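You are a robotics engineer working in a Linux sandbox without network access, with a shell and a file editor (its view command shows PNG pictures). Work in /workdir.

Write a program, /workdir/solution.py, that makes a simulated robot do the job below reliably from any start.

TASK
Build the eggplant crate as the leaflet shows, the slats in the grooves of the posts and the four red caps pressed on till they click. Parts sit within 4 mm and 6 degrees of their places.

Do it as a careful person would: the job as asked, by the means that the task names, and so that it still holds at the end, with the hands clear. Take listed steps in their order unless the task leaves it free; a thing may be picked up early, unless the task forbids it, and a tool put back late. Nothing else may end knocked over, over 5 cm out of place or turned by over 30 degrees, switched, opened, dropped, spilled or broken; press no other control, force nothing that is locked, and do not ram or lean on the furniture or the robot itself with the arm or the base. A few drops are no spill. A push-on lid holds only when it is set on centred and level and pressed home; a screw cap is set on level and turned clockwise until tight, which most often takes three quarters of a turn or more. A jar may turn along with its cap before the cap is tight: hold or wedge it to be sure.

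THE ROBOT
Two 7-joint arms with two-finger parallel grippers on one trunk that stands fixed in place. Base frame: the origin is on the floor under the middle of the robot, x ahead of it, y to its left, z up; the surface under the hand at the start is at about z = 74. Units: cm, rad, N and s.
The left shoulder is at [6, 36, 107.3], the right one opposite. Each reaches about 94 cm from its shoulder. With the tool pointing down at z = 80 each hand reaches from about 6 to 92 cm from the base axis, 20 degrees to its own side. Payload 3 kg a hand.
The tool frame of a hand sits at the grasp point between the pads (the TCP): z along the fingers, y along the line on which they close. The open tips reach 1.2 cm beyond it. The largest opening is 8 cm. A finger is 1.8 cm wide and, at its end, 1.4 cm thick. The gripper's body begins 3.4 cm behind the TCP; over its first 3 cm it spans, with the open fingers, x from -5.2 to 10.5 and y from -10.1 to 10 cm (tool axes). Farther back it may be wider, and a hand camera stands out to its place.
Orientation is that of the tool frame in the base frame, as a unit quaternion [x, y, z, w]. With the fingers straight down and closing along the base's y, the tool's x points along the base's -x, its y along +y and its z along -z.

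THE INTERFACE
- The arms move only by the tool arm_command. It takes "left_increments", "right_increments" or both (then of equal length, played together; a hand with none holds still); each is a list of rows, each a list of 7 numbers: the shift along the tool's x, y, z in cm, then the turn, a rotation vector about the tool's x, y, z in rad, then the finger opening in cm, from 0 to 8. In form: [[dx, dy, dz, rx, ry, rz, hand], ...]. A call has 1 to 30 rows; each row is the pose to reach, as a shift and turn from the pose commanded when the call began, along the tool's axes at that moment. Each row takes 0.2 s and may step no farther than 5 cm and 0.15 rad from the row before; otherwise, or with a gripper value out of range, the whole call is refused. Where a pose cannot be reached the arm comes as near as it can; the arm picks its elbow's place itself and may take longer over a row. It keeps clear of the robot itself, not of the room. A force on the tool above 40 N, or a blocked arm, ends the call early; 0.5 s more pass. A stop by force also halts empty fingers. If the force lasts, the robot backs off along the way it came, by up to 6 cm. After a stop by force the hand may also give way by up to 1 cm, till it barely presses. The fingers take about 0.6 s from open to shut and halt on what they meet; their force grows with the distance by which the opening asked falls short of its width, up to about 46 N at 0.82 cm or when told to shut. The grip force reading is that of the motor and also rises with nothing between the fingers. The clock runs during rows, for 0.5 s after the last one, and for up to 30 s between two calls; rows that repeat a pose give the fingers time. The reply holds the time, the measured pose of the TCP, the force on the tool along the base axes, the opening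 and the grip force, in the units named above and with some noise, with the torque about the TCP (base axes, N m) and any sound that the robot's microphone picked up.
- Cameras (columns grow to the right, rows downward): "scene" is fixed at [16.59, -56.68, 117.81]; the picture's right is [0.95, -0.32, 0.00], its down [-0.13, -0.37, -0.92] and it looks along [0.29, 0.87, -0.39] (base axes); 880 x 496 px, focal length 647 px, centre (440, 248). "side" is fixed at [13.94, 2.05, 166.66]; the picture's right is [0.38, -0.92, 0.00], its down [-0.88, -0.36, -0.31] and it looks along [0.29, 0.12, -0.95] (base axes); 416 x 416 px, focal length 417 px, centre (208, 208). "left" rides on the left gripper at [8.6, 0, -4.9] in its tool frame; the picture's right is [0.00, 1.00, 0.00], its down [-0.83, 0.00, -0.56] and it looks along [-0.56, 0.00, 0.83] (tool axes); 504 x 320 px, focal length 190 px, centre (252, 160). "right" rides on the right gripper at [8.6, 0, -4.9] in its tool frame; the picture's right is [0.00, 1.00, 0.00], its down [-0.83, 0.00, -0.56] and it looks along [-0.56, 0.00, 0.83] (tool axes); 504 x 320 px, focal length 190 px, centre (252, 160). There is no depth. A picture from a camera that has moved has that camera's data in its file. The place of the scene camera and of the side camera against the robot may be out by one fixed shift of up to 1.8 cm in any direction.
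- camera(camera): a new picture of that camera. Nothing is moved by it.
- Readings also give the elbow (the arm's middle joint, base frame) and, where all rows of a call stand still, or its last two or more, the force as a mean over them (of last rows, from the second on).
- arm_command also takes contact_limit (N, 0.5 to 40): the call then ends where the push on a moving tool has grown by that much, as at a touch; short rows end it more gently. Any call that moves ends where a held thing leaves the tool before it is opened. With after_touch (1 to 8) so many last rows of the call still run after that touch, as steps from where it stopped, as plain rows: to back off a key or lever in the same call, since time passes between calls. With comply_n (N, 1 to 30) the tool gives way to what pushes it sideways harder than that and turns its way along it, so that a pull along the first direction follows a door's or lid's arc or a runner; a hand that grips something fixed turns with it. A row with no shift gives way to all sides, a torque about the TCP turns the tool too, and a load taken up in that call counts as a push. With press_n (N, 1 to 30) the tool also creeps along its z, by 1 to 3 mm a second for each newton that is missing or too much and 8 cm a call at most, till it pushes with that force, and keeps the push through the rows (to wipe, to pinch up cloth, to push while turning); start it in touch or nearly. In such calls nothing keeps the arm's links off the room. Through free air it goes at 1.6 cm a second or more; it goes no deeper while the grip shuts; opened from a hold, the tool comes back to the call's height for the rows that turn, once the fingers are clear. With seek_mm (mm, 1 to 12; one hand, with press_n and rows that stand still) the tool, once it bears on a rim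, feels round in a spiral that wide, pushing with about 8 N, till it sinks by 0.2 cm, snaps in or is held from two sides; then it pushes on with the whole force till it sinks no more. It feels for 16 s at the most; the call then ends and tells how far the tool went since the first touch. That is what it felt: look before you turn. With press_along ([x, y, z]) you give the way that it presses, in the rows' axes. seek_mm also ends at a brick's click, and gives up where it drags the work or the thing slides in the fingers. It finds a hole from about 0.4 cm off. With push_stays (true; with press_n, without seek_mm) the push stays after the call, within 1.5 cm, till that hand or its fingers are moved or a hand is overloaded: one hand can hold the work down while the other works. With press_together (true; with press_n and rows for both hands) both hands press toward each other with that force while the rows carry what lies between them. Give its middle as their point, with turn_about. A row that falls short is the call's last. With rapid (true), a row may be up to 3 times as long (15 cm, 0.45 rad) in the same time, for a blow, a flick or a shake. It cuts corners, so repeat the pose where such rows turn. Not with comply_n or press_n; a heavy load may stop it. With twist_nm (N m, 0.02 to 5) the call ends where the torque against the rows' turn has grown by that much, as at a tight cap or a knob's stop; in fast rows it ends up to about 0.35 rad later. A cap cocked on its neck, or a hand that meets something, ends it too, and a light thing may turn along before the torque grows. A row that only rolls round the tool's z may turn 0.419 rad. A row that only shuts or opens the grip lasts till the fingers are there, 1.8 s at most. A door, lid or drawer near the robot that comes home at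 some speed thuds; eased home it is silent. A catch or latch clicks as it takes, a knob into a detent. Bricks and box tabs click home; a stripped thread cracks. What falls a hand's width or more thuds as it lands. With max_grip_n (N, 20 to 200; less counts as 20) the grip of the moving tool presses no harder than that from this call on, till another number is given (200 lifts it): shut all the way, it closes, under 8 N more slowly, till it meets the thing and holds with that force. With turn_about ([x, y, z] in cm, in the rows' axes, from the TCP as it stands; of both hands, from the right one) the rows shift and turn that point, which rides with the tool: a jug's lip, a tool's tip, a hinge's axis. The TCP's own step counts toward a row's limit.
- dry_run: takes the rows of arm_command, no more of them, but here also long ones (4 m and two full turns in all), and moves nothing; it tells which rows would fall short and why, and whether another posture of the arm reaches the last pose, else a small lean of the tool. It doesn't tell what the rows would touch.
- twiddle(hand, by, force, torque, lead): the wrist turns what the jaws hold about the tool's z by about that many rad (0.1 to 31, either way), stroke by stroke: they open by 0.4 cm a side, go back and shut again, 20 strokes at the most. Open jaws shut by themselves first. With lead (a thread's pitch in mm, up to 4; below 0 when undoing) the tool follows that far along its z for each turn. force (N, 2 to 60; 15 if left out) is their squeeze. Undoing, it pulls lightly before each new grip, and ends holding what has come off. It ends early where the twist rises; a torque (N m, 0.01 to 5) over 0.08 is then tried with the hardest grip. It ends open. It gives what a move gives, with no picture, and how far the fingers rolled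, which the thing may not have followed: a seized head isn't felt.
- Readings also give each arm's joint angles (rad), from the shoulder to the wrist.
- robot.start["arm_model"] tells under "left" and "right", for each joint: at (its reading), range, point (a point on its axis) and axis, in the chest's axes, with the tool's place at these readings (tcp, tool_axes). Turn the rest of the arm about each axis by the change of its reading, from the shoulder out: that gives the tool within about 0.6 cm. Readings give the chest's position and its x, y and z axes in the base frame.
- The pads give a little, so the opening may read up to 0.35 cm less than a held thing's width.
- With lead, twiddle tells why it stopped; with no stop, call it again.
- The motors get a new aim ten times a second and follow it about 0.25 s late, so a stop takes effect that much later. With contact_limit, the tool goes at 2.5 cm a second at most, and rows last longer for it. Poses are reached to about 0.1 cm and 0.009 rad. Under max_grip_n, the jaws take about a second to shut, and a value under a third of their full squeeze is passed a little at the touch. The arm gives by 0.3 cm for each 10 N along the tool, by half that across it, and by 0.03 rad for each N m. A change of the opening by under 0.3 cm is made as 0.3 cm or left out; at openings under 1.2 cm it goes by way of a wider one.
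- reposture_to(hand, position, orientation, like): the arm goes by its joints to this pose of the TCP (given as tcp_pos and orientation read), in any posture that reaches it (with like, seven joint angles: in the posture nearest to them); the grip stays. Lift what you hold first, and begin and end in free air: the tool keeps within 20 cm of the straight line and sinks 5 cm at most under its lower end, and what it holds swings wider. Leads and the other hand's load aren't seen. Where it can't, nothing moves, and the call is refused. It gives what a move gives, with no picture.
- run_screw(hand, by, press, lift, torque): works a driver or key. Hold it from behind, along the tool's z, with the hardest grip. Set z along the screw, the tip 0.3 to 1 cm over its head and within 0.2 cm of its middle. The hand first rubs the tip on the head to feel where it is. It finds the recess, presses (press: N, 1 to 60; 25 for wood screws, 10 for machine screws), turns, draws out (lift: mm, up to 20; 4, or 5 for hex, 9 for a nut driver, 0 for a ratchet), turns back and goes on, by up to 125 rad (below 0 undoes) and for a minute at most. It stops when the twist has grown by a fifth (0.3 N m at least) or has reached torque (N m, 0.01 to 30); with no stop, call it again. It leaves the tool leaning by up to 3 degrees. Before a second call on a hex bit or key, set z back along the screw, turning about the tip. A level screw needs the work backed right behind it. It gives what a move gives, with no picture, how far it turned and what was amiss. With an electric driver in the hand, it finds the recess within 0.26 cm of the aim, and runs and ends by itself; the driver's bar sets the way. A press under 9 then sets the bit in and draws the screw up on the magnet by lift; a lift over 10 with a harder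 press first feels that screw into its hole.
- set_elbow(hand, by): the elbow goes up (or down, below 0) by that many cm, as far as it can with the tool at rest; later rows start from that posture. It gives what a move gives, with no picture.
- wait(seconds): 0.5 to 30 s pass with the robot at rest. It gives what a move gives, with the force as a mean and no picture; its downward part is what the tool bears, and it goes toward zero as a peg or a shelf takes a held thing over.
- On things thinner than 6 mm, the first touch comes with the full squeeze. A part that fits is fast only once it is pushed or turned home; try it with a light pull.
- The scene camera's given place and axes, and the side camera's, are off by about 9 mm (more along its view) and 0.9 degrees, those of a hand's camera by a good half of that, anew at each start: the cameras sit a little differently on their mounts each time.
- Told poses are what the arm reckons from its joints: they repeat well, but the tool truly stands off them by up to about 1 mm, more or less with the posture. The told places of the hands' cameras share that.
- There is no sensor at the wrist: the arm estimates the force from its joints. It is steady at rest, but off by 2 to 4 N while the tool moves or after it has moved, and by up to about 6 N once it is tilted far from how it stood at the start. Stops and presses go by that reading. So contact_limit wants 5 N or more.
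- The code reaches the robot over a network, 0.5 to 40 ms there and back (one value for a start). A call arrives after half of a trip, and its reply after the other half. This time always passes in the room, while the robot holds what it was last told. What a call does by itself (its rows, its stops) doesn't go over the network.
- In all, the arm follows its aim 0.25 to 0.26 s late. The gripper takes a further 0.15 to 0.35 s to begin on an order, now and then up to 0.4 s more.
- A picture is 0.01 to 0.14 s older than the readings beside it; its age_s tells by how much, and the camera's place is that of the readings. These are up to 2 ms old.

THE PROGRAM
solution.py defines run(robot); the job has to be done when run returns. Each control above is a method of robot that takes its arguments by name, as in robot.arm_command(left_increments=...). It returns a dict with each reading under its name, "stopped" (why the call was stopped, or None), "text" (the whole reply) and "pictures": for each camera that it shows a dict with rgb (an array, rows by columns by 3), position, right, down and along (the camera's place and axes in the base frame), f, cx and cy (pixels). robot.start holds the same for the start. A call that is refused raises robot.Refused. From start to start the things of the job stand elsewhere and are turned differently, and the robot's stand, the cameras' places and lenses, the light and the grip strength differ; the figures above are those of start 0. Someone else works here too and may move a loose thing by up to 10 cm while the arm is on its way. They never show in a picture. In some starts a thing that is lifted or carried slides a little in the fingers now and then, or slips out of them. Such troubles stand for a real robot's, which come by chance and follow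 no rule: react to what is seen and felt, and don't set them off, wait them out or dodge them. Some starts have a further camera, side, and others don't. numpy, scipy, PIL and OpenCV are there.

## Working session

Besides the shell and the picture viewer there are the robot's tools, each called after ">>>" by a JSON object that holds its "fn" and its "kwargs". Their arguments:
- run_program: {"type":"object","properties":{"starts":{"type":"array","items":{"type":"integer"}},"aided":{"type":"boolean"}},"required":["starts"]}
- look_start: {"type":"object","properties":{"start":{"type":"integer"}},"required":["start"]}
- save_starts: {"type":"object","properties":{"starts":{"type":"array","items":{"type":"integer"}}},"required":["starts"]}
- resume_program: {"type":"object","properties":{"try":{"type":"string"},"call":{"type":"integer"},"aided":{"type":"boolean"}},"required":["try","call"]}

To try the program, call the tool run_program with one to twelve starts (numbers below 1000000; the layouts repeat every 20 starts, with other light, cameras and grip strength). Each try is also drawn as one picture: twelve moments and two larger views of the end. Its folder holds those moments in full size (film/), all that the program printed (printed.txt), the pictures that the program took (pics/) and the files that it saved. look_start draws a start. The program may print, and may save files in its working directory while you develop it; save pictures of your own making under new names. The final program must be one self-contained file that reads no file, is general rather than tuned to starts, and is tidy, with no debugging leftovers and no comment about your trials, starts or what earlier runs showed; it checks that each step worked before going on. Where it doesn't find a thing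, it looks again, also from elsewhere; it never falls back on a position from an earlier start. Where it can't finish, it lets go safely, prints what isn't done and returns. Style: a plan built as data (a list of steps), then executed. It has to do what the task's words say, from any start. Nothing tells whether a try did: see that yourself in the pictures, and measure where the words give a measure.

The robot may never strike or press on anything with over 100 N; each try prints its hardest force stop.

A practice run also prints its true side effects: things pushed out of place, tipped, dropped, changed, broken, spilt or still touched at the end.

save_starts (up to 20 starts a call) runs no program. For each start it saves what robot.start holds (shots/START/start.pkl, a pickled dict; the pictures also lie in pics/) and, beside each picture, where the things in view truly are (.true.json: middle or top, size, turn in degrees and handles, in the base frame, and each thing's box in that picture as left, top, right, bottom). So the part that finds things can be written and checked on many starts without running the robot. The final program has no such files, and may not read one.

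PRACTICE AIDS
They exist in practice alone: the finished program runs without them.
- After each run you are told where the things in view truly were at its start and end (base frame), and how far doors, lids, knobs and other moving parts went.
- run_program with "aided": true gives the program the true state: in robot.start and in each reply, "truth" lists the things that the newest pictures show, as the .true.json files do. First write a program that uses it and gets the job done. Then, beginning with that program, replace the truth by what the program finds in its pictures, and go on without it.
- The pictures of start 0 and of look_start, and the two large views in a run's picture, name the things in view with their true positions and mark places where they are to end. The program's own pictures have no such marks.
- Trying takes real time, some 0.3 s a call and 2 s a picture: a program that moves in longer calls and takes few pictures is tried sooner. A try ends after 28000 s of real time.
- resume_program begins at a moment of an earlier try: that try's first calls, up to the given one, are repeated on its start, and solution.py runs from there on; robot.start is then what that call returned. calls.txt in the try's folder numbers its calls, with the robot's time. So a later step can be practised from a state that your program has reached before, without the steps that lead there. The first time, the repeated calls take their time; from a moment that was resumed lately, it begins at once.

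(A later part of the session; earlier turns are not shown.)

```bash
cd /workdir && cat parts/f_plan.py
```

```text
# ------------------------------------------------------------------ grips

def tightness(relief, points):
    """0 with room all round the points, more as it gets tight, infinite without room."""
    gap = relief.wall_gap(points)
    for cost, margin in ((0, 0.875), (1, 0.5), (3, 0.25)):
        if gap > margin and relief.rise(points, margin) < -0.2:
            return cost
    return np.inf


def strain(arm, pose, *heights):
    """What speaks against the arm's going to the pose and to these heights over it."""
    lean = 180 - lean_of(pose)
    ease = min(arm.ease(raised(pose, height)) for height in (0, *heights)) if lean < 92 else 0
    return 3 * (1 - ease) + 0.08 * max(lean - 35, 0) if ease > 0.1 else np.inf


class Grip:
    """A way to take a thing. tool: the tool's pose in its frame; nudge: how the shutting fingers turn it first.

    A grip that isn't firm may leave the thing at any angle in the fingers. A shallow one needs the tips right down on what it lies on."""

    def __init__(self, tool, nudge, width, opening, cost, firm=True, shallow=False):
        self.tool, self.approach, self.width, self.opening = tool, nudge @ tool, width, round(opening, 1)
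        self.cost, self.firm, self.shallow = cost, firm, shallow


def grips_from_above(width, opening, top, bite, along=(0,), across=(0,), yaws=(0, 180), pitches=range(-30, 31, 5), nudges=()):
    """Grips whose tips go as far as bite under the top. A nudge is (axis, degrees, extra opening)."""
    grips = []
    for x, y, yaw, pitch, (axis, angle, extra) in itertools.product(along, across, yaws, pitches, [('x', 0, 0), *nudges]):
        tips = 1.2 * np.cos(np.radians(pitch)) + 0.9 * abs(np.sin(np.radians(pitch)))
        cost = 0.25 * np.hypot(x, y) + 0.04 * abs(pitch - 5) + 4 * extra
        grips.append(Grip(tool_pose(x, y, top - bite + tips, yaw, pitch), turn(axis, angle), width, opening + extra, cost))
    return sorted(grips, key=lambda grip: grip.cost)


def rack_grips(length, count):
    """Grips on the teeth beside a rack's slots."""
    across = [y + aside for y in rack_slots(count - 1) for aside in (0, -0.5, 0.5)] + [side * (RACK_PITCH * count / 2 + 0.3) for side in SIGNS]
    return grips_from_above(1.0, 3.0, 2.07, 1.0, (0.8 - length / 2, length / 2 - 0.8), across, (90, 270), range(-30, 31, 10))


LEANS = [('x', 5, 0.3), ('x', -5, 0.3)]

# The grips for things that stand as they should.
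GRIPS = {
    'post': grips_from_above(2.4, 4.0, POST_HEIGHT, 2.6, yaws=QUARTERS),
    'long slat': grips_from_above(0.7, 1.9, SLAT_HEIGHT - 0.5, 1.8, (0, -2, 2, -4, 4, -6, 6), nudges=LEANS),
    'short slat': grips_from_above(0.7, 1.9, SLAT_HEIGHT - 0.5, 1.8, (0, -1, 1, -2, 2, -2.5, 2.5, -3, 3), nudges=LEANS),
    'divider': grips_from_above(0.7, 2.4, DIVIDER_HEIGHT, 2.0, (0, -2, 2)),
    'cap': grips_from_above(3.1, 4.6, CAP_HEIGHT, 1.3, yaws=QUARTERS, pitches=range(-30, 46, 5), nudges=[('z', 8, 0.3), ('z', -8, 0.3)]),
    'long rack': rack_grips(LONG, 4),
    'short rack': rack_grips(SHORT, 5),
}


class Pinch:
    """Two opposite faces of a part, round a point between them. The fingers set them square if they are off by less than give."""

    def __init__(self, kind, axis, width, point, give=-1):
        self.axis, self.width, self.point, self.give = np.eye(3)[axis], width, np.array(point, float), give
        grid = np.mgrid[-2.45:2.5:0.1, -2.45:2.5:0.1].reshape(2, -1).T @ np.delete(np.eye(3), axis, 0) + point
        self.faces = [face[SHAPES[kind].depth(face) > 0] for face in (grid + side * (width / 2 - 0.1) * self.axis for side in SIGNS)]

    def area(self, tool):
        """How much of the faces, in square cm, the pads of a tool at this pose would cover."""
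        seen = [apply(inv(tool), face) for face in self.faces]
        return 0.01 * min(((abs(face[:, 0]) < 0.9) & (abs(face[:, 2] - 0.3) < 0.9)).sum() for face in seen)


def slat_pinches(kind, length):
    places = np.linspace(1.1 - length / 2, length / 2 - 1.1, int(length / 1.6))
    return [Pinch(kind, 1, 0.7, (x, 0, SLAT_HEIGHT / 2), 22) for x in places] + \
           [Pinch(kind, 2, 3.4 if abs(x) < length / 2 - 2.4 else SLAT_HEIGHT, (x, 0, SLAT_HEIGHT / 2)) for x in places]


PINCHES = {
    'post': [Pinch('post', axis, 2.4, (0, 0, z), 9) for axis in (0, 1) for z in (1.0, 3.0, 5.0, 7.0, 8.6)],
    'long slat': slat_pinches('long slat', LONG),
    'short slat': slat_pinches('short slat', SHORT),
    'divider': [Pinch('divider', 1, 0.7, (x, 0, z), 22) for x in (-4.4, -2, 0, 2, 4.4) for z in (1.2, 4.1, 7.0)],
    'cap': [Pinch('cap', axis, 3.1, (0, 0, z), 9) for axis in (0, 1) for z in (0.2, 0.8, 1.45)] + [Pinch('cap', 2, CAP_HEIGHT, (0, 0, 0.78))],
}


def loose_grips(part, relief):
    """The grips that there is room for on a part that lies any way up. The relief includes the part."""
    grips, skews = [], (0, -8, 8, -25, 25, 45) if part.kind == 'cap' else (0, -8, 8)
    for pinch, side in itertools.product(PINCHES[part.kind], SIGNS):
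        point, axis = apply(part.pose, pinch.point), part.pose[:3, :3] @ pinch.axis * side
        slope, yaw = np.degrees(np.arcsin(axis[2].clip(-1, 1))), np.degrees(np.arctan2(-axis[0], axis[1]))
        rolls = {round(slope - np.clip(slope, -less, less)) for less in (0, 8, 20, 50)}
        for roll, skew, pitch in itertools.product([roll for roll in rolls if abs(roll) < 35], skews, range(-60, 61, 10)):
            axes = turn('z', yaw + skew) @ turn('x', roll) @ turn('y', pitch) @ frame(DOWN)
            off = np.degrees(np.arccos(min(axes[:3, 1] @ axis, 1)))
            way = unit(UP - axes[2, 1] * axes[:3, 1])
            for extra in (1.3, 2.2, 3.2)[:1 + int(off > 5) + int(off > 15)] if off < 52 else ():
                opening = round(pinch.width + extra, 1)
                rise = max(relief.rise(apply(shift(*point) @ axes, hand_skin(opening)), 0.25) + 0.22, 0)
                approach = inv(part.pose) @ shift(*(point + way * rise / way[2])) @ axes
                area = pinch.area(approach) if rise < 3.5 else 0
                if area > 0.25:
                    firm, middle = off <= pinch.give and area > 0.8, shift(*pinch.point)
                    squaring = unit(np.cross(pinch.axis * side, approach[:3, 1])) * np.radians(off) * (off < 40 or pinch.width < 1)
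                    nudge = middle @ twist(np.r_[0, 0, 0, squaring]) @ inv(middle)
                    cost = 0.2 * np.linalg.norm(point - part.middle) + 0.03 * abs(pitch) + 0.08 * (off + abs(roll)) + 3 * max(1.8 - area, 0)
                    grips.append(Grip(inv(nudge) @ approach, nudge, pinch.width, opening, cost, firm, rise > 0 and area < 1.2))
                    break
    return sorted(grips, key=lambda grip: grip.cost)


def lying(part):
    """The part as it would lie flat on the bare table."""
    axes = part.pose[:3, {'post': [0, 1], 'cap': [0, 1, 2]}.get(part.kind, [1])].T
    axis = max([*axes, *-axes], key=lambda axis: axis[2])
    pose = twist(np.r_[part.middle, unit(np.cross(axis, UP)) * np.arccos(min(axis[2], 1))]) @ shift(*-part.middle) @ part.pose
    return Thing(part.kind, shift(z=TABLE - apply(pose, part.shape.corners)[:, 2].min()) @ pose)


def heading(part):
    """The way that a part's length runs over the table, in degrees."""
    x, y, _ = part.pose[:3, np.ptp(part.shape.corners, axis=0).argmax()]
    return np.degrees(np.arctan2(y, x))


def touches(part, alone):
    """Tool poses that set the fingertips on top of a part, the best first. alone: the part's own relief."""
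    long_way = np.eye(3)[np.ptp(part.shape.corners, axis=0).argmax()] * (part.shape.radius - 2.6)
    for pitch, along, yaw in itertools.product((0, 20, -20, 40), (0, -0.8, 0.8), range(0, 360, 30)):
        spot = apply(part.pose, part.shape.middle + along * long_way) * (1, 1, 0)
        yield tool_pose(*spot[:2], alone.rise(spot[None], 1.5), heading(part) + yaw, pitch) @ shift(0.9 * np.sign(pitch), 0, -1.2)


def shortest_way(yaw, passable, arrived, step=1.5, most=24):
    """The fewest level shifts, on a grid turned by yaw, that lead over passable ones to one that has arrived."""
    axes, ways, queue = step * turn('z', yaw)[:2, :2], {(0, 0): []}, [(0, 0)]
    for cell in queue:
        if len(ways[cell]) > 1 and arrived(*axes @ cell):
            return ways[cell]
        for move in sorted(itertools.product((-1, 0, 1), repeat=2), key=lambda move: np.hypot(*move)):
            near = cell[0] + move[0], cell[1] + move[1]
            if near not in ways and len(ways[cell]) < most:
                ways[near] = ways[cell] + [shift(*axes @ near)]
                queue += [near] * bool(passable(*axes @ near))
    return None


# ------------------------------------------------------------------ places for parts

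class Seat:
    """The place of a part on a base: the floor, a rack or, with None, the table. entry: how far over it the part first meets that."""

    def __init__(self, name, kind, pose, entry, base='floor', posts=(), may_fall=0.0, turns=None, cost=0.0):
        self.name, self.kind, self.pose, self.entry, self.base = name, kind, pose, entry, base
        self.posts, self.may_fall, self.turns, self.cost = posts, may_fall, turns or ALIKE[kind], cost

    def ways_in(self, pose, tool):
        """Ways for the tool, from just over the seat at this pose till the part is caught in it; tool: its pose at the very end.

        A slat goes between the posts one end first, and leans on that post while the other end follows."""
        if len(self.posts) < 2:
            return [[raised(tool, self.entry + 0.25), raised(tool, max(self.entry - 0.6, 0))]]
        tilt = np.degrees(0.9 / np.ptp(SHAPES[self.kind].corners[:, 0]))
        stops = (-0.2, 0.75, tilt), (-0.2, 0, tilt), (0.2, 0, tilt), (0.2, -0.9, tilt), (0, -1.4, 0)
        return [[pose @ shift(end * x, 0, self.entry + z) @ turn('y', end * angle) @ inv(pose) @ tool for x, z, angle in stops] for end in SIGNS]

    def release(self, relief, tool, opening):
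        """What speaks against letting go with the tool at this pose, and how much higher it must stay for want of room."""
        best = (np.inf, self.may_fall)
        for height in np.arange(0, self.may_fall + 0.01, 0.4):
            if 2 * height < best[0]:
                cost = tightness(relief, apply(raised(tool, height), hand_skin(round(opening, 1)))) + 2 * height
                best = (cost, height) if cost < best[0] else best
        return best


VICE = frame(np.array([(0, 0, 1), (1, 0, 0), (0, 1, 0)]).T, (47, 2, 99))


class Vice(Seat):
    """The right hand, held level and rolled by some degrees, as a place for a slat: it takes the slat's end, to turn it on edge."""

    def __init__(self, kind, roll):
        self.tool, corners = VICE @ turn('z', roll), SHAPES[kind].corners
        pose = self.tool @ turn('y', -90) @ shift(corners[:, 0].max() - 1.0, 0, -corners[:, 2].max() / 2)
        super().__init__('right hand', kind, pose, 0, None, cost=3)
        self.hand = cKDTree(apply(self.tool, hand_skin(2.6)))

    def release(self, relief, tool, opening):
        gap = self.hand.query(apply(tool, hand_skin(round(opening, 1))[::3]), distance_upper_bound=3)[0].min()
        return (max(3 - gap, 0) + 0.06 * (180 - lean_of(tool)) if gap > 0.9 else np.inf), 0.0


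def rack_seats(kind):
    entry, turns = (TENON, turns_of(kind, QUARTERS)) if kind == 'post' else (1.3, None)
    return [Seat('rack', kind, place, entry, rack, turns=turns, cost=2)
            for rack, held in RACKS.items() if kind in dict(held) for _, place in held]


def table_seats(kind, spot):
    """Ways to lay a part down at a spot on the table, the more costly the farther it then is from standing as it should."""
    shape, seats = SHAPES[kind], []
    lies = {'post': [(90, 15)], 'cap': [(0, 6), (90, 16), (180, 31)]}.get(kind, [(0, 10), (90, 25)])
    for (tilt, cost), yaw in itertools.product(lies, range(0, 360, 30)):
        pose = turn('z', yaw) @ turn('y' if kind in ('post', 'cap') else 'x', tilt) @ shift(*-shape.middle)
        pose = shift(*spot, TABLE - apply(pose, shape.corners)[:, 2].min()) @ pose
        seats.append(Seat('table', kind, pose, 0.5, None, may_fall=0.8, turns=turns_of(kind, QUARTERS) if kind == 'post' else None, cost=cost))
    return seats


def post_seat(a, b):
    yaw = {(-1, -1): 0, (1, -1): 90, (1, 1): 180, (-1, 1): -90}[a, b]
    return Seat(('post', a, b), 'post', upright(a * CORNER[0], b * CORNER[1], DECK, yaw), TENON)


def slat_seat(length, side, ring):
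    kind, z = length + ' slat', ring * SLAT_HEIGHT
    pose = upright(0, side * CORNER[1], DECK + z) if length == 'long' else upright(side * CORNER[0], 0, DECK + z, 90)
    posts = [('post', end, side) if length == 'long' else ('post', side, end) for end in SIGNS]
    return Seat((kind, side, ring), kind, pose, POST_HEIGHT - z, posts=posts, may_fall=4.0 if ring == 0 else 0.0)


def cap_seat(a, b):
    pose = shift(a * CORNER[0], b * CORNER[1], DECK + POST_HEIGHT - CAP_DEPTH)
    return Seat(('cap', a, b), 'cap', pose, CAP_DEPTH, posts=[('post', a, b)])


# ------------------------------------------------------------------ the plan

CORNERS = list(itertools.product(SIGNS, SIGNS))

PLAN = [
    ('survey',),
    *(('fit_part', post_seat(*corner)) for corner in CORNERS),
    *(('fit_part', slat_seat(length, side, ring)) for ring in (0, 1) for length in ('long', 'short') for side in SIGNS),
    ('fit_part', Seat(('divider',), 'divider', upright(0, 0, DECK, 90), POST_HEIGHT)),
    ('restore_racks',),
    *(('fit_part', cap_seat(*corner)) for corner in CORNERS),
    ('restore_racks',),
    ('clear_hands',),
]

SEATS = [step[1] for step in PLAN if step[0] == 'fit_part']
MAX_MISHAPS = 10                        # in a row, without a further part set in
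```

```bash
cd /workdir && sed -n 1,440p parts/g_job.py
```

```text
# ------------------------------------------------------------------ knowing what is where

IN_RACK = (0.2, 0.2, 0.03, 0.02, 0.02, 0.05)
IN_SOCKET = (0.06, 0.06, 0.01, 0.005, 0.005, 0.04)
AS_GRIPPED = (0.5, 0.05, 0.5, 0.005, 0.012, 0.01)
IN_HAND = (0.5, 0.05, 0.5, 0.005, 0.1, 0.01)
IN_HAND_ROUGHLY = (0.5, 0.2, 0.5, 0.2, 0.1, 0.1)
ON_TABLE = (1.0, 1.0, 0.02, 0.005, 0.005, 0.2)
LOOSE = (0.5, 0.5, 0.5, 0.15, 0.15, 0.15)
FREE = (0.3, 0.3, 0.3, 0.05, 0.05, 0.05)
STILL = (0.1, 0.1, 0.1, 0.01, 0.01, 0.01)

PARKED = tool_pose(42, -42, 106, 50, -10)
HIGH_UP = [tool_pose(44, 18, 110, 0, 20), tool_pose(60, 18, 110, 0, 15)]
HOVER = 2.2                             # a load is measured this far over where it first meets its seat
ALL_ROUND = ((0, 10), (65, 20), (-60, 5), (-120, 10), (-180, 25))


class Scene:
    """The two arms, and what they have seen."""

    def __init__(self, robot):
        self.wall = np.array([0, 1.0, 52.0])        # its normal, and how far it is from the origin
        self.left, self.right = Arm(robot, 'left', self.wall), Arm(robot, 'right', self.wall)
        self.left.other, self.right.other = self.right, self.left
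        self.fixtures = {}          # floor, racks and leaflet by kind
        self.parts = []
        self.base = {}              # part -> the floor or rack that it stands in
        self.homes = {}             # slat rack -> where it stood at first
        self.seated = {}            # seat's name -> part
        self.edge = 45.0            # the x at which the table begins
        self.asides = itertools.cycle((0, -1, 1))       # a look that is repeated is taken from elsewhere
        self.level = TABLE          # the height that the hands keep above, higher while parts may lie anywhere
        self.surveyed = False
        self.unsure = False         # whether things may have moved since they were last looked at

    def things(self, without=()):
        return [thing for thing in [*self.fixtures.values(), *self.parts] if thing not in without]

    def relief(self, *without):
        vice = [self.right.hand] if self.right.load else []
        return Relief(self.things((*without, self.left.load)) + vice, self.wall, self.level)

    def with_contents(self, thing):
        return [thing] + [part for part in self.parts if self.base.get(part) is thing]

    def with_riders(self, rack):
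        """A rack with all that stands in it or lies on it."""
        half, loose = rack.shape.corners[:, :2].max(0), [part for part in self.parts if part not in self.base and part is not self.right.load]
        return self.with_contents(rack) + [part for part in loose if (abs(apply(inv(rack.pose), part.middle)[:2]) < half).all()]

    def missing(self):
        return [kind for kind, (count, _) in KIT.items() for _ in range(count - sum(part.kind == kind for part in self.parts))]

    def in_crate(self, part):
        return (abs(apply(inv(self.fixtures['floor'].pose) @ part.pose, part.shape.points)[:, :2]) < (10.7, 7.4)).all(1).any()

    def on_table(self, points):
        """Whether something with these points lies safely on the free part of the table."""
        return points[:, 0].mean() > self.edge + 3 and 0 < (self.wall[2] - points[:, :2] @ self.wall[:2]).min() < WORK_WIDTH

    def astray(self, part):
        """Whether a part is anywhere but in a rack, in its seat or, if it is a cap, upright beside the crate."""
        return part not in self.base and (part.kind != 'cap' or lean_of(part.pose) > 10 or self.in_crate(part))

    def seat_pose(self, seat):
        """Where the seat is now: slats and caps go by the posts as these truly stand."""
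        pose = self.fixtures[seat.base].pose @ seat.pose if seat.base else seat.pose
        posts = [self.seated[name].pose for name in seat.posts if name in self.seated]
        if len(posts) == 1 and seat.kind == 'cap':
            return posts[0] @ shift(z=POST_HEIGHT - CAP_DEPTH)
        if len(posts) == 2:
            a, b = (apply(inv(pose) @ post, (0, 0, POST_HEIGHT)) for post in posts)
            return pose @ upright(*(a + b)[:2] / 2, 0, np.degrees(np.arctan((b - a)[1] / (b - a)[0])))
        return pose

    def upon(self, seat):
        """The filled seats whose parts are held by the part in this seat, or lie on it."""
        later = [other for other in SEATS[SEATS.index(seat) + 1:] if other.name in self.seated and other.posts]
        return [other for other in later if seat.name in other.posts or set(other.posts) <= set(seat.posts)]

    def pinned(self, part):
        """Whether a part can't have left its seat: it is a cap that has clicked, or another part keeps it there."""
        return any(self.seated.get(seat.name) is part and (part.kind == 'cap' or self.upon(seat)) for seat in SEATS)

    def sits_in(self, part, seat):
        middle = shift(*part.shape.middle)
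        gaps = [apart(self.seat_pose(seat) @ twirl @ middle, part.pose @ middle) for twirl in seat.turns]
        return part.kind == seat.kind and any(distance < 0.35 and angle < 5.5 for distance, angle in gaps)

    # ---- looking

    def view_of(self, arm, point, distance, yaw, pitch):
        """A picture of the point from about this far and this way round, or None if the hand can't get there."""
        relief, axes = self.relief(), tool_pose(0, 0, 0, yaw, pitch)
        goal = shift(*(point - apply(axes @ MOUNT, (0, 0, distance)))) @ axes
        hand, inward = arm.outline(8), unit(np.array([50, 20 * arm.sign]) - goal[:2, 3])
        for way in range(0, 15, 2):
            pose = shift(*way * inward) @ goal
            pose = raised(pose, max(relief.rise(apply(pose, hand), 2.5) + 2.5, 0))
            if arm.ease(pose) > 0.2 and relief.wall_gap(apply(pose, hand)) > 2.5 and arm.get_to(pose, relief, 8):
                return arm.look()
        return None

    def views_of(self, arm, point, distance, angles=ALL_ROUND, aside=0):
        return [view for view in [self.view_of(arm, point, distance, yaw + 20 * aside, pitch) for yaw, pitch in angles] if view]

    def watch(self):
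        """Brings the right hand's camera to where it sees the left hand's load from the side."""
        arm, relief, load = self.right, self.relief(), self.left.load
        options = []
        for yaw, distance in itertools.product(range(0, 111, 10), (22, 25, 28, 31, 35)):
            axes = tool_pose(0, 0, 0, yaw, -35)
            pose = shift(*(load.middle - 1.5 * UP - apply(axes @ MOUNT, (0, 0, distance)))) @ axes
            options.append((distance / (abs(axes[:3, 0] @ self.left.pose[:3, 1]) + 0.3) + 0.05 * abs(yaw - 70), pose))
        with suppress(Trouble):
            for _, pose in sorted(options, key=lambda option: option[0]) if not arm.load else ():
                roomy = arm.ease(pose) > 0.2 and relief.rise(apply(pose, arm.outline(8)), 1.5) < -2
                if roomy and arm.gap_to_other([raised(pose, z) for z in (0, 5, 10)], 8) > 3 and arm.get_to(pose, relief, 8, berth=2.5):
                    return

    def best_of(self, views, things, poses, play, reaches=(3, 2), far=0, pivot=None):
        """Fits things as one body, starting with the first at each of the poses; keeps the fit that the views bear out best."""
        pivot = shift(*things[0].shape.middle * (play in (LOOSE, FREE, STILL))) if pivot is None else pivot
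        group, tried = Group(things, play, things[0].pose @ pivot), []
        for pose in poses:
            group.move_to(pose @ pivot)
            group.origin = group.pivot
            fit(views, [group], self.things(), reaches, far=far)
            share, length = support(views, things, self.things(), creases=True)
            share *= play != LOOSE or things[0].kind not in KIT or self.lies_free(things[0])
            tried.append(((share - 0.6) * length if share > 0.6 else share - 1, share, group.pivot))
        _, share, pose = max(tried, key=lambda result: result[0])
        group.move_to(pose)
        return share

    def refine(self, views, part):
        """Measures a part in its rack; a post may face any of four ways."""
        turns = QUARTERS if part.kind == 'post' else (0,)
        return self.best_of(views, [part], [part.pose @ turn('z', angle) for angle in turns], IN_RACK)

    def locate(self, views, fixture):
        """Measures the floor or a rack with what stands in it, and tries round about if it isn't where it was thought to be."""
        things, pose = self.with_contents(fixture), fixture.pose
        share = self.best_of(views, things, [pose], STANDING, (4, 4, 3, 2), 8)
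        for enough, steps in ((0.68, (0, -1.5, 1.5)), (0.45, range(-9, 10, 3))):
            if share < enough:
                poses = [shift(x, y) @ pose @ turn('z', yaw) for x in steps for y in steps for yaw in (0, -8, 8)]
                share = self.best_of(views, things, [fixture.pose] + poses, STANDING, (4, 3, 2), 12)

    def locate_leaflet(self, views):
        """Measures the leaflet, whose printed frame and long lower edge are easily mistaken."""
        leaflet = self.fixtures['leaflet']
        for across, along, yaws in (((0,), range(-18, 19, 2), (0,)), ((0, -0.8, 0.8), (0, -0.8, 0.8), (0, -2.5, 2.5))):
            poses = [leaflet.pose @ shift(x, y) @ turn('z', yaw) for x in across for y in along for yaw in yaws]
            share = self.best_of(views, [leaflet], poses, STANDING, (6, 4, 3, 2))
        if share < 0.55:
            raise Trouble('the leaflet cannot be made out')

    def track(self, views, fixture):
        things = self.with_contents(fixture)
        fit(views, [Group(things, STANDING)], self.things(), (4, 3, 2), far=8)
        if support(views, things, self.things())[0] < 0.5:
            self.locate(views, fixture)
        if support(views, things, self.things())[0] < 0.5:
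            raise Trouble(f'the {fixture.kind} is not where it was')

    def stands_flat(self, fixture):
        """Whether a look shows that the floor or a rack still stands on the table."""
        things, before = self.with_contents(fixture), fixture.pose
        share = self.best_of([self.left.look()], things, [before], LOOSE, (6, 4, 3, 2), 10)
        risen = apply(fixture.pose, fixture.shape.corners)[:, 2].max() - apply(before, fixture.shape.corners)[:, 2].max()
        Group(things, RIGID).move_to(before)
        return share > 0.55 and risen < 0.8

    def side_view(self, fixture):
        """A picture from the right hand, with its camera's place set by the fixture."""
        view = self.right.look()
        view.lens = copy.copy(view.lens)
        fit([view], [Group(self.with_contents(fixture), RIGID)], self.things(), (4, 3, 2), view.lens, 6)
        return view

    def measure_load(self, own, side, firm):
        """Measures how the load sits in the fingers, from the hand's own view and from the side."""
        arm = self.left
        part, pivot, play = arm.load, inv(arm.hold), IN_HAND if firm else IN_HAND_ROUGHLY
        if self.best_of([own, side], [part], [part.pose], AS_GRIPPED if firm else play, (3, 2), 0, pivot) < 0.8:
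            slides = [turn(axis, angle) for axis in ('y' if firm else 'xy') for angle in (0, *range(-51, 52, 6))]
            slides += [shift(x, 0, z) for x in (-0.6, 0, 0.6) for z in (-0.6, 0, 0.6)]
            first = part.pose
            self.best_of([own, side], [part], [own.tool @ slide @ arm.hold for slide in slides], play, (4, 3, 2), 8, pivot)
            self.best_of([own, side], [part], [first, part.pose], AS_GRIPPED if firm else play, (3, 2), 0, pivot)
        arm.hold = inv(own.tool) @ part.pose

    # ---- the first look round

    def survey(self):
        if self.surveyed:
            return
        self.right.go(PARKED)
        self.right.trail, self.parts, self.base, views, aside = [], [], {}, [], next(self.asides)
        for pose in HIGH_UP:
            self.left.go(shift(y=7 * aside) @ pose, opening=8)
            views.append(self.left.look())
        balance(views)
        likely = self.find_fixtures(views)
        floor = self.fixtures['floor']
        views += self.views_of(self.left, floor.pose[:3, 3], 22, ((0, 0), (70, 25), (-90, 0), (-180, 25), (-135, 0), (-45, 30)))
        for kind in RACKS:
            views += self.views_of(self.left, self.fixtures[kind].pose[:3, 3], 24, [(-20, 15)])
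        if calibrate(views, [Group([floor], STANDING)], self.things()) < 0.7:
            raise Trouble('the floor cannot be made out')
        for kind in RACKS:
            rack, *parts = self.with_contents(self.fixtures[kind])
            self.best_of(views, [rack, *parts], likely[kind], STANDING, (4, 4, 3, 2), 8)
            self.locate(views, rack)
            if np.mean([self.refine(views, part) for part in parts]) < 0.7:
                raise Trouble(f'the {kind} cannot be made out')
        self.locate_leaflet(views)
        overhead = Overhead(views)
        self.wall[:], self.edge = overhead.wall(self.fixtures['long rack'].pose[1, 3] + 5), overhead.near_edge()
        self.homes = {self.fixtures[kind]: self.fixtures[kind].pose for kind in ('long rack', 'short rack')}
        self.find_caps(views)
        self.calibrate_right()
        self.surveyed = True

    def calibrate_right(self):
        rack = self.fixtures['short rack']
        self.left.travel(tool_pose(42, 34, 104), self.relief())
        views = self.views_of(self.right, rack.pose[:3, 3], 24, ((0, 0), (130, 20), (70, -20)))
        groups = [Group(self.with_contents(self.fixtures[kind]), RIGID) for kind in ('short rack', 'floor')]
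        calibrate(views, groups, self.things())
        self.right.retrace()

    def find_fixtures(self, views):
        """Finds floor, racks and leaflet roughly. Gives for each the likeliest poses."""
        overhead, likely = Overhead(views), {}
        free = np.ones(overhead.grid.shape[:2], bool)
        for kind, look in LOOKS.items():
            allowed = free
            if kind == 'leaflet':
                way = overhead.grid - self.fixtures['floor'].pose[:2, 3]
                allowed = (way[..., 0] > 5) & (way[..., 0] < 35) & (abs(way[..., 1]) < 25)
            likely[kind] = [pose for _, pose in overhead.search(look, allowed)]
            pose = likely[kind][0]
            self.fixtures[kind] = Thing(kind, pose)
            free = free & (np.linalg.norm(overhead.grid - pose[:2, 3], axis=2) > 10)
            for held, place in RACKS.get(kind, []):
                self.parts.append(Thing(held, pose @ place))
                self.base[self.parts[-1]] = self.fixtures[kind]
        self.wall[:] = overhead.wall(self.fixtures['long rack'].pose[1, 3] + 5)
        return likely

    def find_caps(self, views):
        """Finds the caps that stand on the table or on the plate of the posts' rack by their colour."""
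        leaflet = self.fixtures['leaflet']
        for view in views:
            _, _, stats, centres = cv2.connectedComponentsWithStats((colours(view)['red'] > 0.5).astype(np.uint8))
            for area, centre in zip(stats[1:, cv2.CC_STAT_AREA], centres[1:]):
                spot = view.on_level(centre, TABLE + 1.2)
                size = area * (apply(inv(view.pose), spot)[2] / view.focal) ** 2
                caps = [part for part in self.parts if part.kind == 'cap']
                if not 4 < size < 30 or view.covered(spot[None], [leaflet])[0] or any(np.linalg.norm(cap.middle - spot) < 2.6 for cap in caps):
                    continue
                cap = Thing('cap', np.eye(4))
                if self.best_of(views, [cap], [upright(*spot[:2], TABLE + 0.1, yaw) for yaw in (0, 30, 60)], LOOSE, (8, 6, 4, 3, 2)) > 0.55:
                    self.settle(views, cap)
                    self.parts.append(cap)

    def settle(self, views, cap):
        """Sets a cap that stands nearly upright level on what is under it, unless the views speak against that."""
        if lean_of(cap.pose) < 12:
            leaning, share = cap.pose, support(views, [cap], self.things(), creases=True)[0]
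            under = Relief(self.things([cap]), self.wall).rise(np.array([[*cap.pose[:2, 3], 0]]), 0)
            if self.best_of(views, [cap], [upright(*cap.pose[:2, 3], under, yaw_of(cap.pose))], STANDING) < share - 0.06 and lean_of(leaning) > 5:
                cap.pose = leaning

    # ---- looking again after a mishap

    def take_stock(self):
        """Checks that all is still where it was, and finds again what isn't."""
        arm, spot, aside = self.left, np.r_[self.left.pose[:2, 3], TABLE + 2], next(self.asides) if self.missing() else 0
        arm.go(raised(arm.aim, np.clip(104 - arm.aim[2, 3], 0, 6)), 1.5)
        self.right.retrace()
        self.level = TABLE + 14
        views = self.views_of(arm, spot, 26)
        for pose in HIGH_UP[:0 if self.right.load else 2]:
            arm.travel(pose, self.relief(), 8)
            views.append(arm.look())
        self.drop_absent(views)
        for fixture in [None, *(self.fixtures[kind] for kind in ('floor', *RACKS))]:
            if self.missing():
                more = self.views_of(arm, fixture.middle, 28, aside=aside) if fixture else []
                self.search(more + views[-2:] if more else views)
        self.level, found = TABLE, len(self.parts)
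        for part in [part for part in self.parts if part not in self.base and part is not self.right.load]:
            if self.astray(part):
                self.inspect(part)
        self.unsure = len(self.parts) < found

    def still_there(self, views, part):
        """How well the views bear out that a part is where it was."""
        before, middle = part.pose, shift(*part.shape.middle)
        leans = (0, -10, 10) if self.base.get(part) in self.homes else (0,)
        share = self.best_of(views, [part], [before @ turn('x', lean) for lean in leans], FREE)
        distance, angle = apart(before @ middle, part.pose @ middle)
        part.pose = before
        return share * (distance < 0.35 and angle < 6)

    def drop_absent(self, views):
        """Measures floor and racks anew, and forgets the parts that aren't where they were."""
        for kind in ('floor', *RACKS):
            self.locate(views, self.fixtures[kind])
        near_crate = []
        for part in sorted(self.parts, key=lambda part: -part.pose[2, 3]):
            if part is self.right.load or self.pinned(part):
                continue
            share, enough = self.still_there(views, part), 0.62
            if part in self.seated.values() and share < 0.7:
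                near_crate = near_crate or self.views_of(self.left, self.fixtures['floor'].middle + 3 * UP, 25)
                share, enough = self.still_there(near_crate or views, part), 0.55
            if share < enough:
                self.forget(part)

    def note_seated(self, views, part, seat):
        self.base[part], in_crate = self.fixtures[seat.base], seat in SEATS
        if in_crate:
            self.seated[seat.name] = part
        pose = min((self.seat_pose(seat) @ twirl for twirl in seat.turns), key=lambda pose: apart(pose, part.pose)[1])
        self.best_of(views, [part], [pose if part.kind == 'post' else self.seat_pose(seat)], IN_SOCKET if in_crate else IN_RACK)

    def note_loose(self, part):
        self.base.pop(part, None)
        self.seated = {name: other for name, other in self.seated.items() if other is not part}

    def forget(self, part):
        self.parts.remove(part)
        self.note_loose(part)

    def search(self, views):
        """Searches the views for the missing parts; if there are several, each once more with the others in their places."""
        wanted = [Thing(kind, np.eye(4)) for kind in self.missing()]
        for part in wanted * min(len(wanted), 2):
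            poses = [part.pose] if part in self.parts else []
            self.parts = [other for other in self.parts if other is not part]
            poses += self.vacancies(part) + poses_along(edge_cloud(views, self.things(), KIT[part.kind][1]), part.kind, self.things())
            if poses and self.best_of(views, [part], poses, LOOSE, (4, 3, 2, 2)) > 0.55 and self.orient(views, part) > 0.68:
                self.parts.append(part)
                if part.kind == 'cap':
                    self.settle(views, part)

    def vacancies(self, part, within=np.inf):
        """The poses of the empty seats in the crate that the part could be in, as far as they are this near to it."""
        seats = [seat for seat in SEATS if seat.kind == part.kind and seat.name not in self.seated and set(seat.posts) <= set(self.seated)]
        return [pose for pose in map(self.seat_pose, seats) if np.linalg.norm(apply(pose, part.shape.middle) - part.middle) < within
                and overlap(part.shape, pose, self.things([part])) < 0.4]

    def orient(self, views, part):
        return self.best_of(views, [part], [part.pose @ twirl for twirl in MISTAKABLE[part.kind]], LOOSE, (3, 3, 2))

    def lies_free(self, part):
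        return overlap(part.shape, part.pose, self.things([part])) < 0.4

    def inspect(self, part):
        """Measures a stray part from near by; it may turn out to have fallen into a seat."""
        views = self.views_of(self.left, part.middle, 19)
        self.best_of(views, [part], [part.pose] + self.vacancies(part, 2), LOOSE, (4, 3, 2), 6)
        if self.orient(views, part) < 0.62:
            self.forget(part)
            return
        for seat in SEATS + rack_seats(part.kind):
            if part.kind != 'cap' and seat.name not in self.seated and self.sits_in(part, seat):
                self.note_seated(views, part, seat)


# ------------------------------------------------------------------ the job

Choice = namedtuple('Choice', 'cost part grip seat twirl', defaults=(np.inf, None, None, None, None))


class Job(Scene):
    def __init__(self, robot):
        super().__init__(robot)
        self.misses = []            # tool poses at which taking or setting has failed of late
        self.firm = True            # whether the left hand's load sits square in the fingers

    # ---- choosing

    def failed_before(self, tool):
        """What speaks against a tool pose at or near which things have failed; after twice it isn't tried again."""
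        times = sum(np.exp(-distance / 3 - angle / 15) for distance, angle in (apart(tool, T) for T in self.misses))
        return 8 * times if times < 1.5 else np.inf

    def destination(self, part, grip, seats, relief, limit=np.inf):
        """The best of the seats for a part that is held in this way."""
        best, yaw, corners = Choice(limit), coordinates(part.pose @ grip.tool)[3], hand_shape(round(grip.width + 1.2, 1)).corners
        for seat in [seat for seat in seats if seat.cost < limit and (grip.firm or not seat.base)]:
            pose = self.seat_pose(seat)
            for twirl in seat.turns:
                put = pose @ twirl @ grip.tool
                possible = seat.cost < best.cost and (corners @ put[2, :3]).min() + put[2, 3] + seat.may_fall > TABLE + 0.2
                cost = seat.cost + strain(self.left, put, seat.entry + HOVER) + self.failed_before(put) if possible else np.inf
                if cost < best.cost:
                    cost += abs(wrap(coordinates(put)[3] - yaw)) / 180 + seat.release(relief, put, grip.width + 1.2)[0]
                if cost < best.cost:
                    best = Choice(cost, part, grip, seat, twirl)
        return best

    def choose(self, parts, seats, any_grip=False):
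        """The best way to take one of the parts and bring it to one of the seats."""
        best = Choice()
        for part in parts:
            relief = self.relief(part)
            burden = 10 * relief.buries(part)
            for grip in loose_grips(part, self.relief()) if any_grip else GRIPS[part.kind]:
                if burden + grip.cost >= best.cost:
                    break
                take = part.pose @ grip.approach
                cost = burden + grip.cost + tightness(relief, apply(take, hand_skin(grip.opening)))
                if cost < best.cost and part.shape.depth(apply(grip.tool, BODY_SKIN)).max() < -0.4:
                    cost += strain(self.left, take, 7, 14) + self.failed_before(take)
                    choice = self.destination(part, grip, seats, relief, best.cost - cost) if cost < best.cost else Choice()
                    if choice.part:
                        best = choice._replace(cost=cost + choice.cost)
        return best

    def spare_seats(self, part):
        """Where a part can be put for the time being."""
        relief, seats = self.relief(part), []
        for seat in rack_seats(part.kind):
            points = apply(self.seat_pose(seat), part.shape.points)
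            if self.relief(part, self.fixtures[seat.base]).rise(points, 0.5) < 0 and not (part in self.base and self.sits_in(part, seat)):
                seats.append(seat)
        if part.kind in ('long slat', 'short slat', 'divider') and not self.right.load:
            seats += [Vice(part.kind, roll) for roll in (-90, -60, -120, -30)]
        for spot in relief.free_spots(part.shape.radius + 0.5, self.edge):
            for seat in table_seats(part.kind, spot):
                if part.kind == 'post':
```

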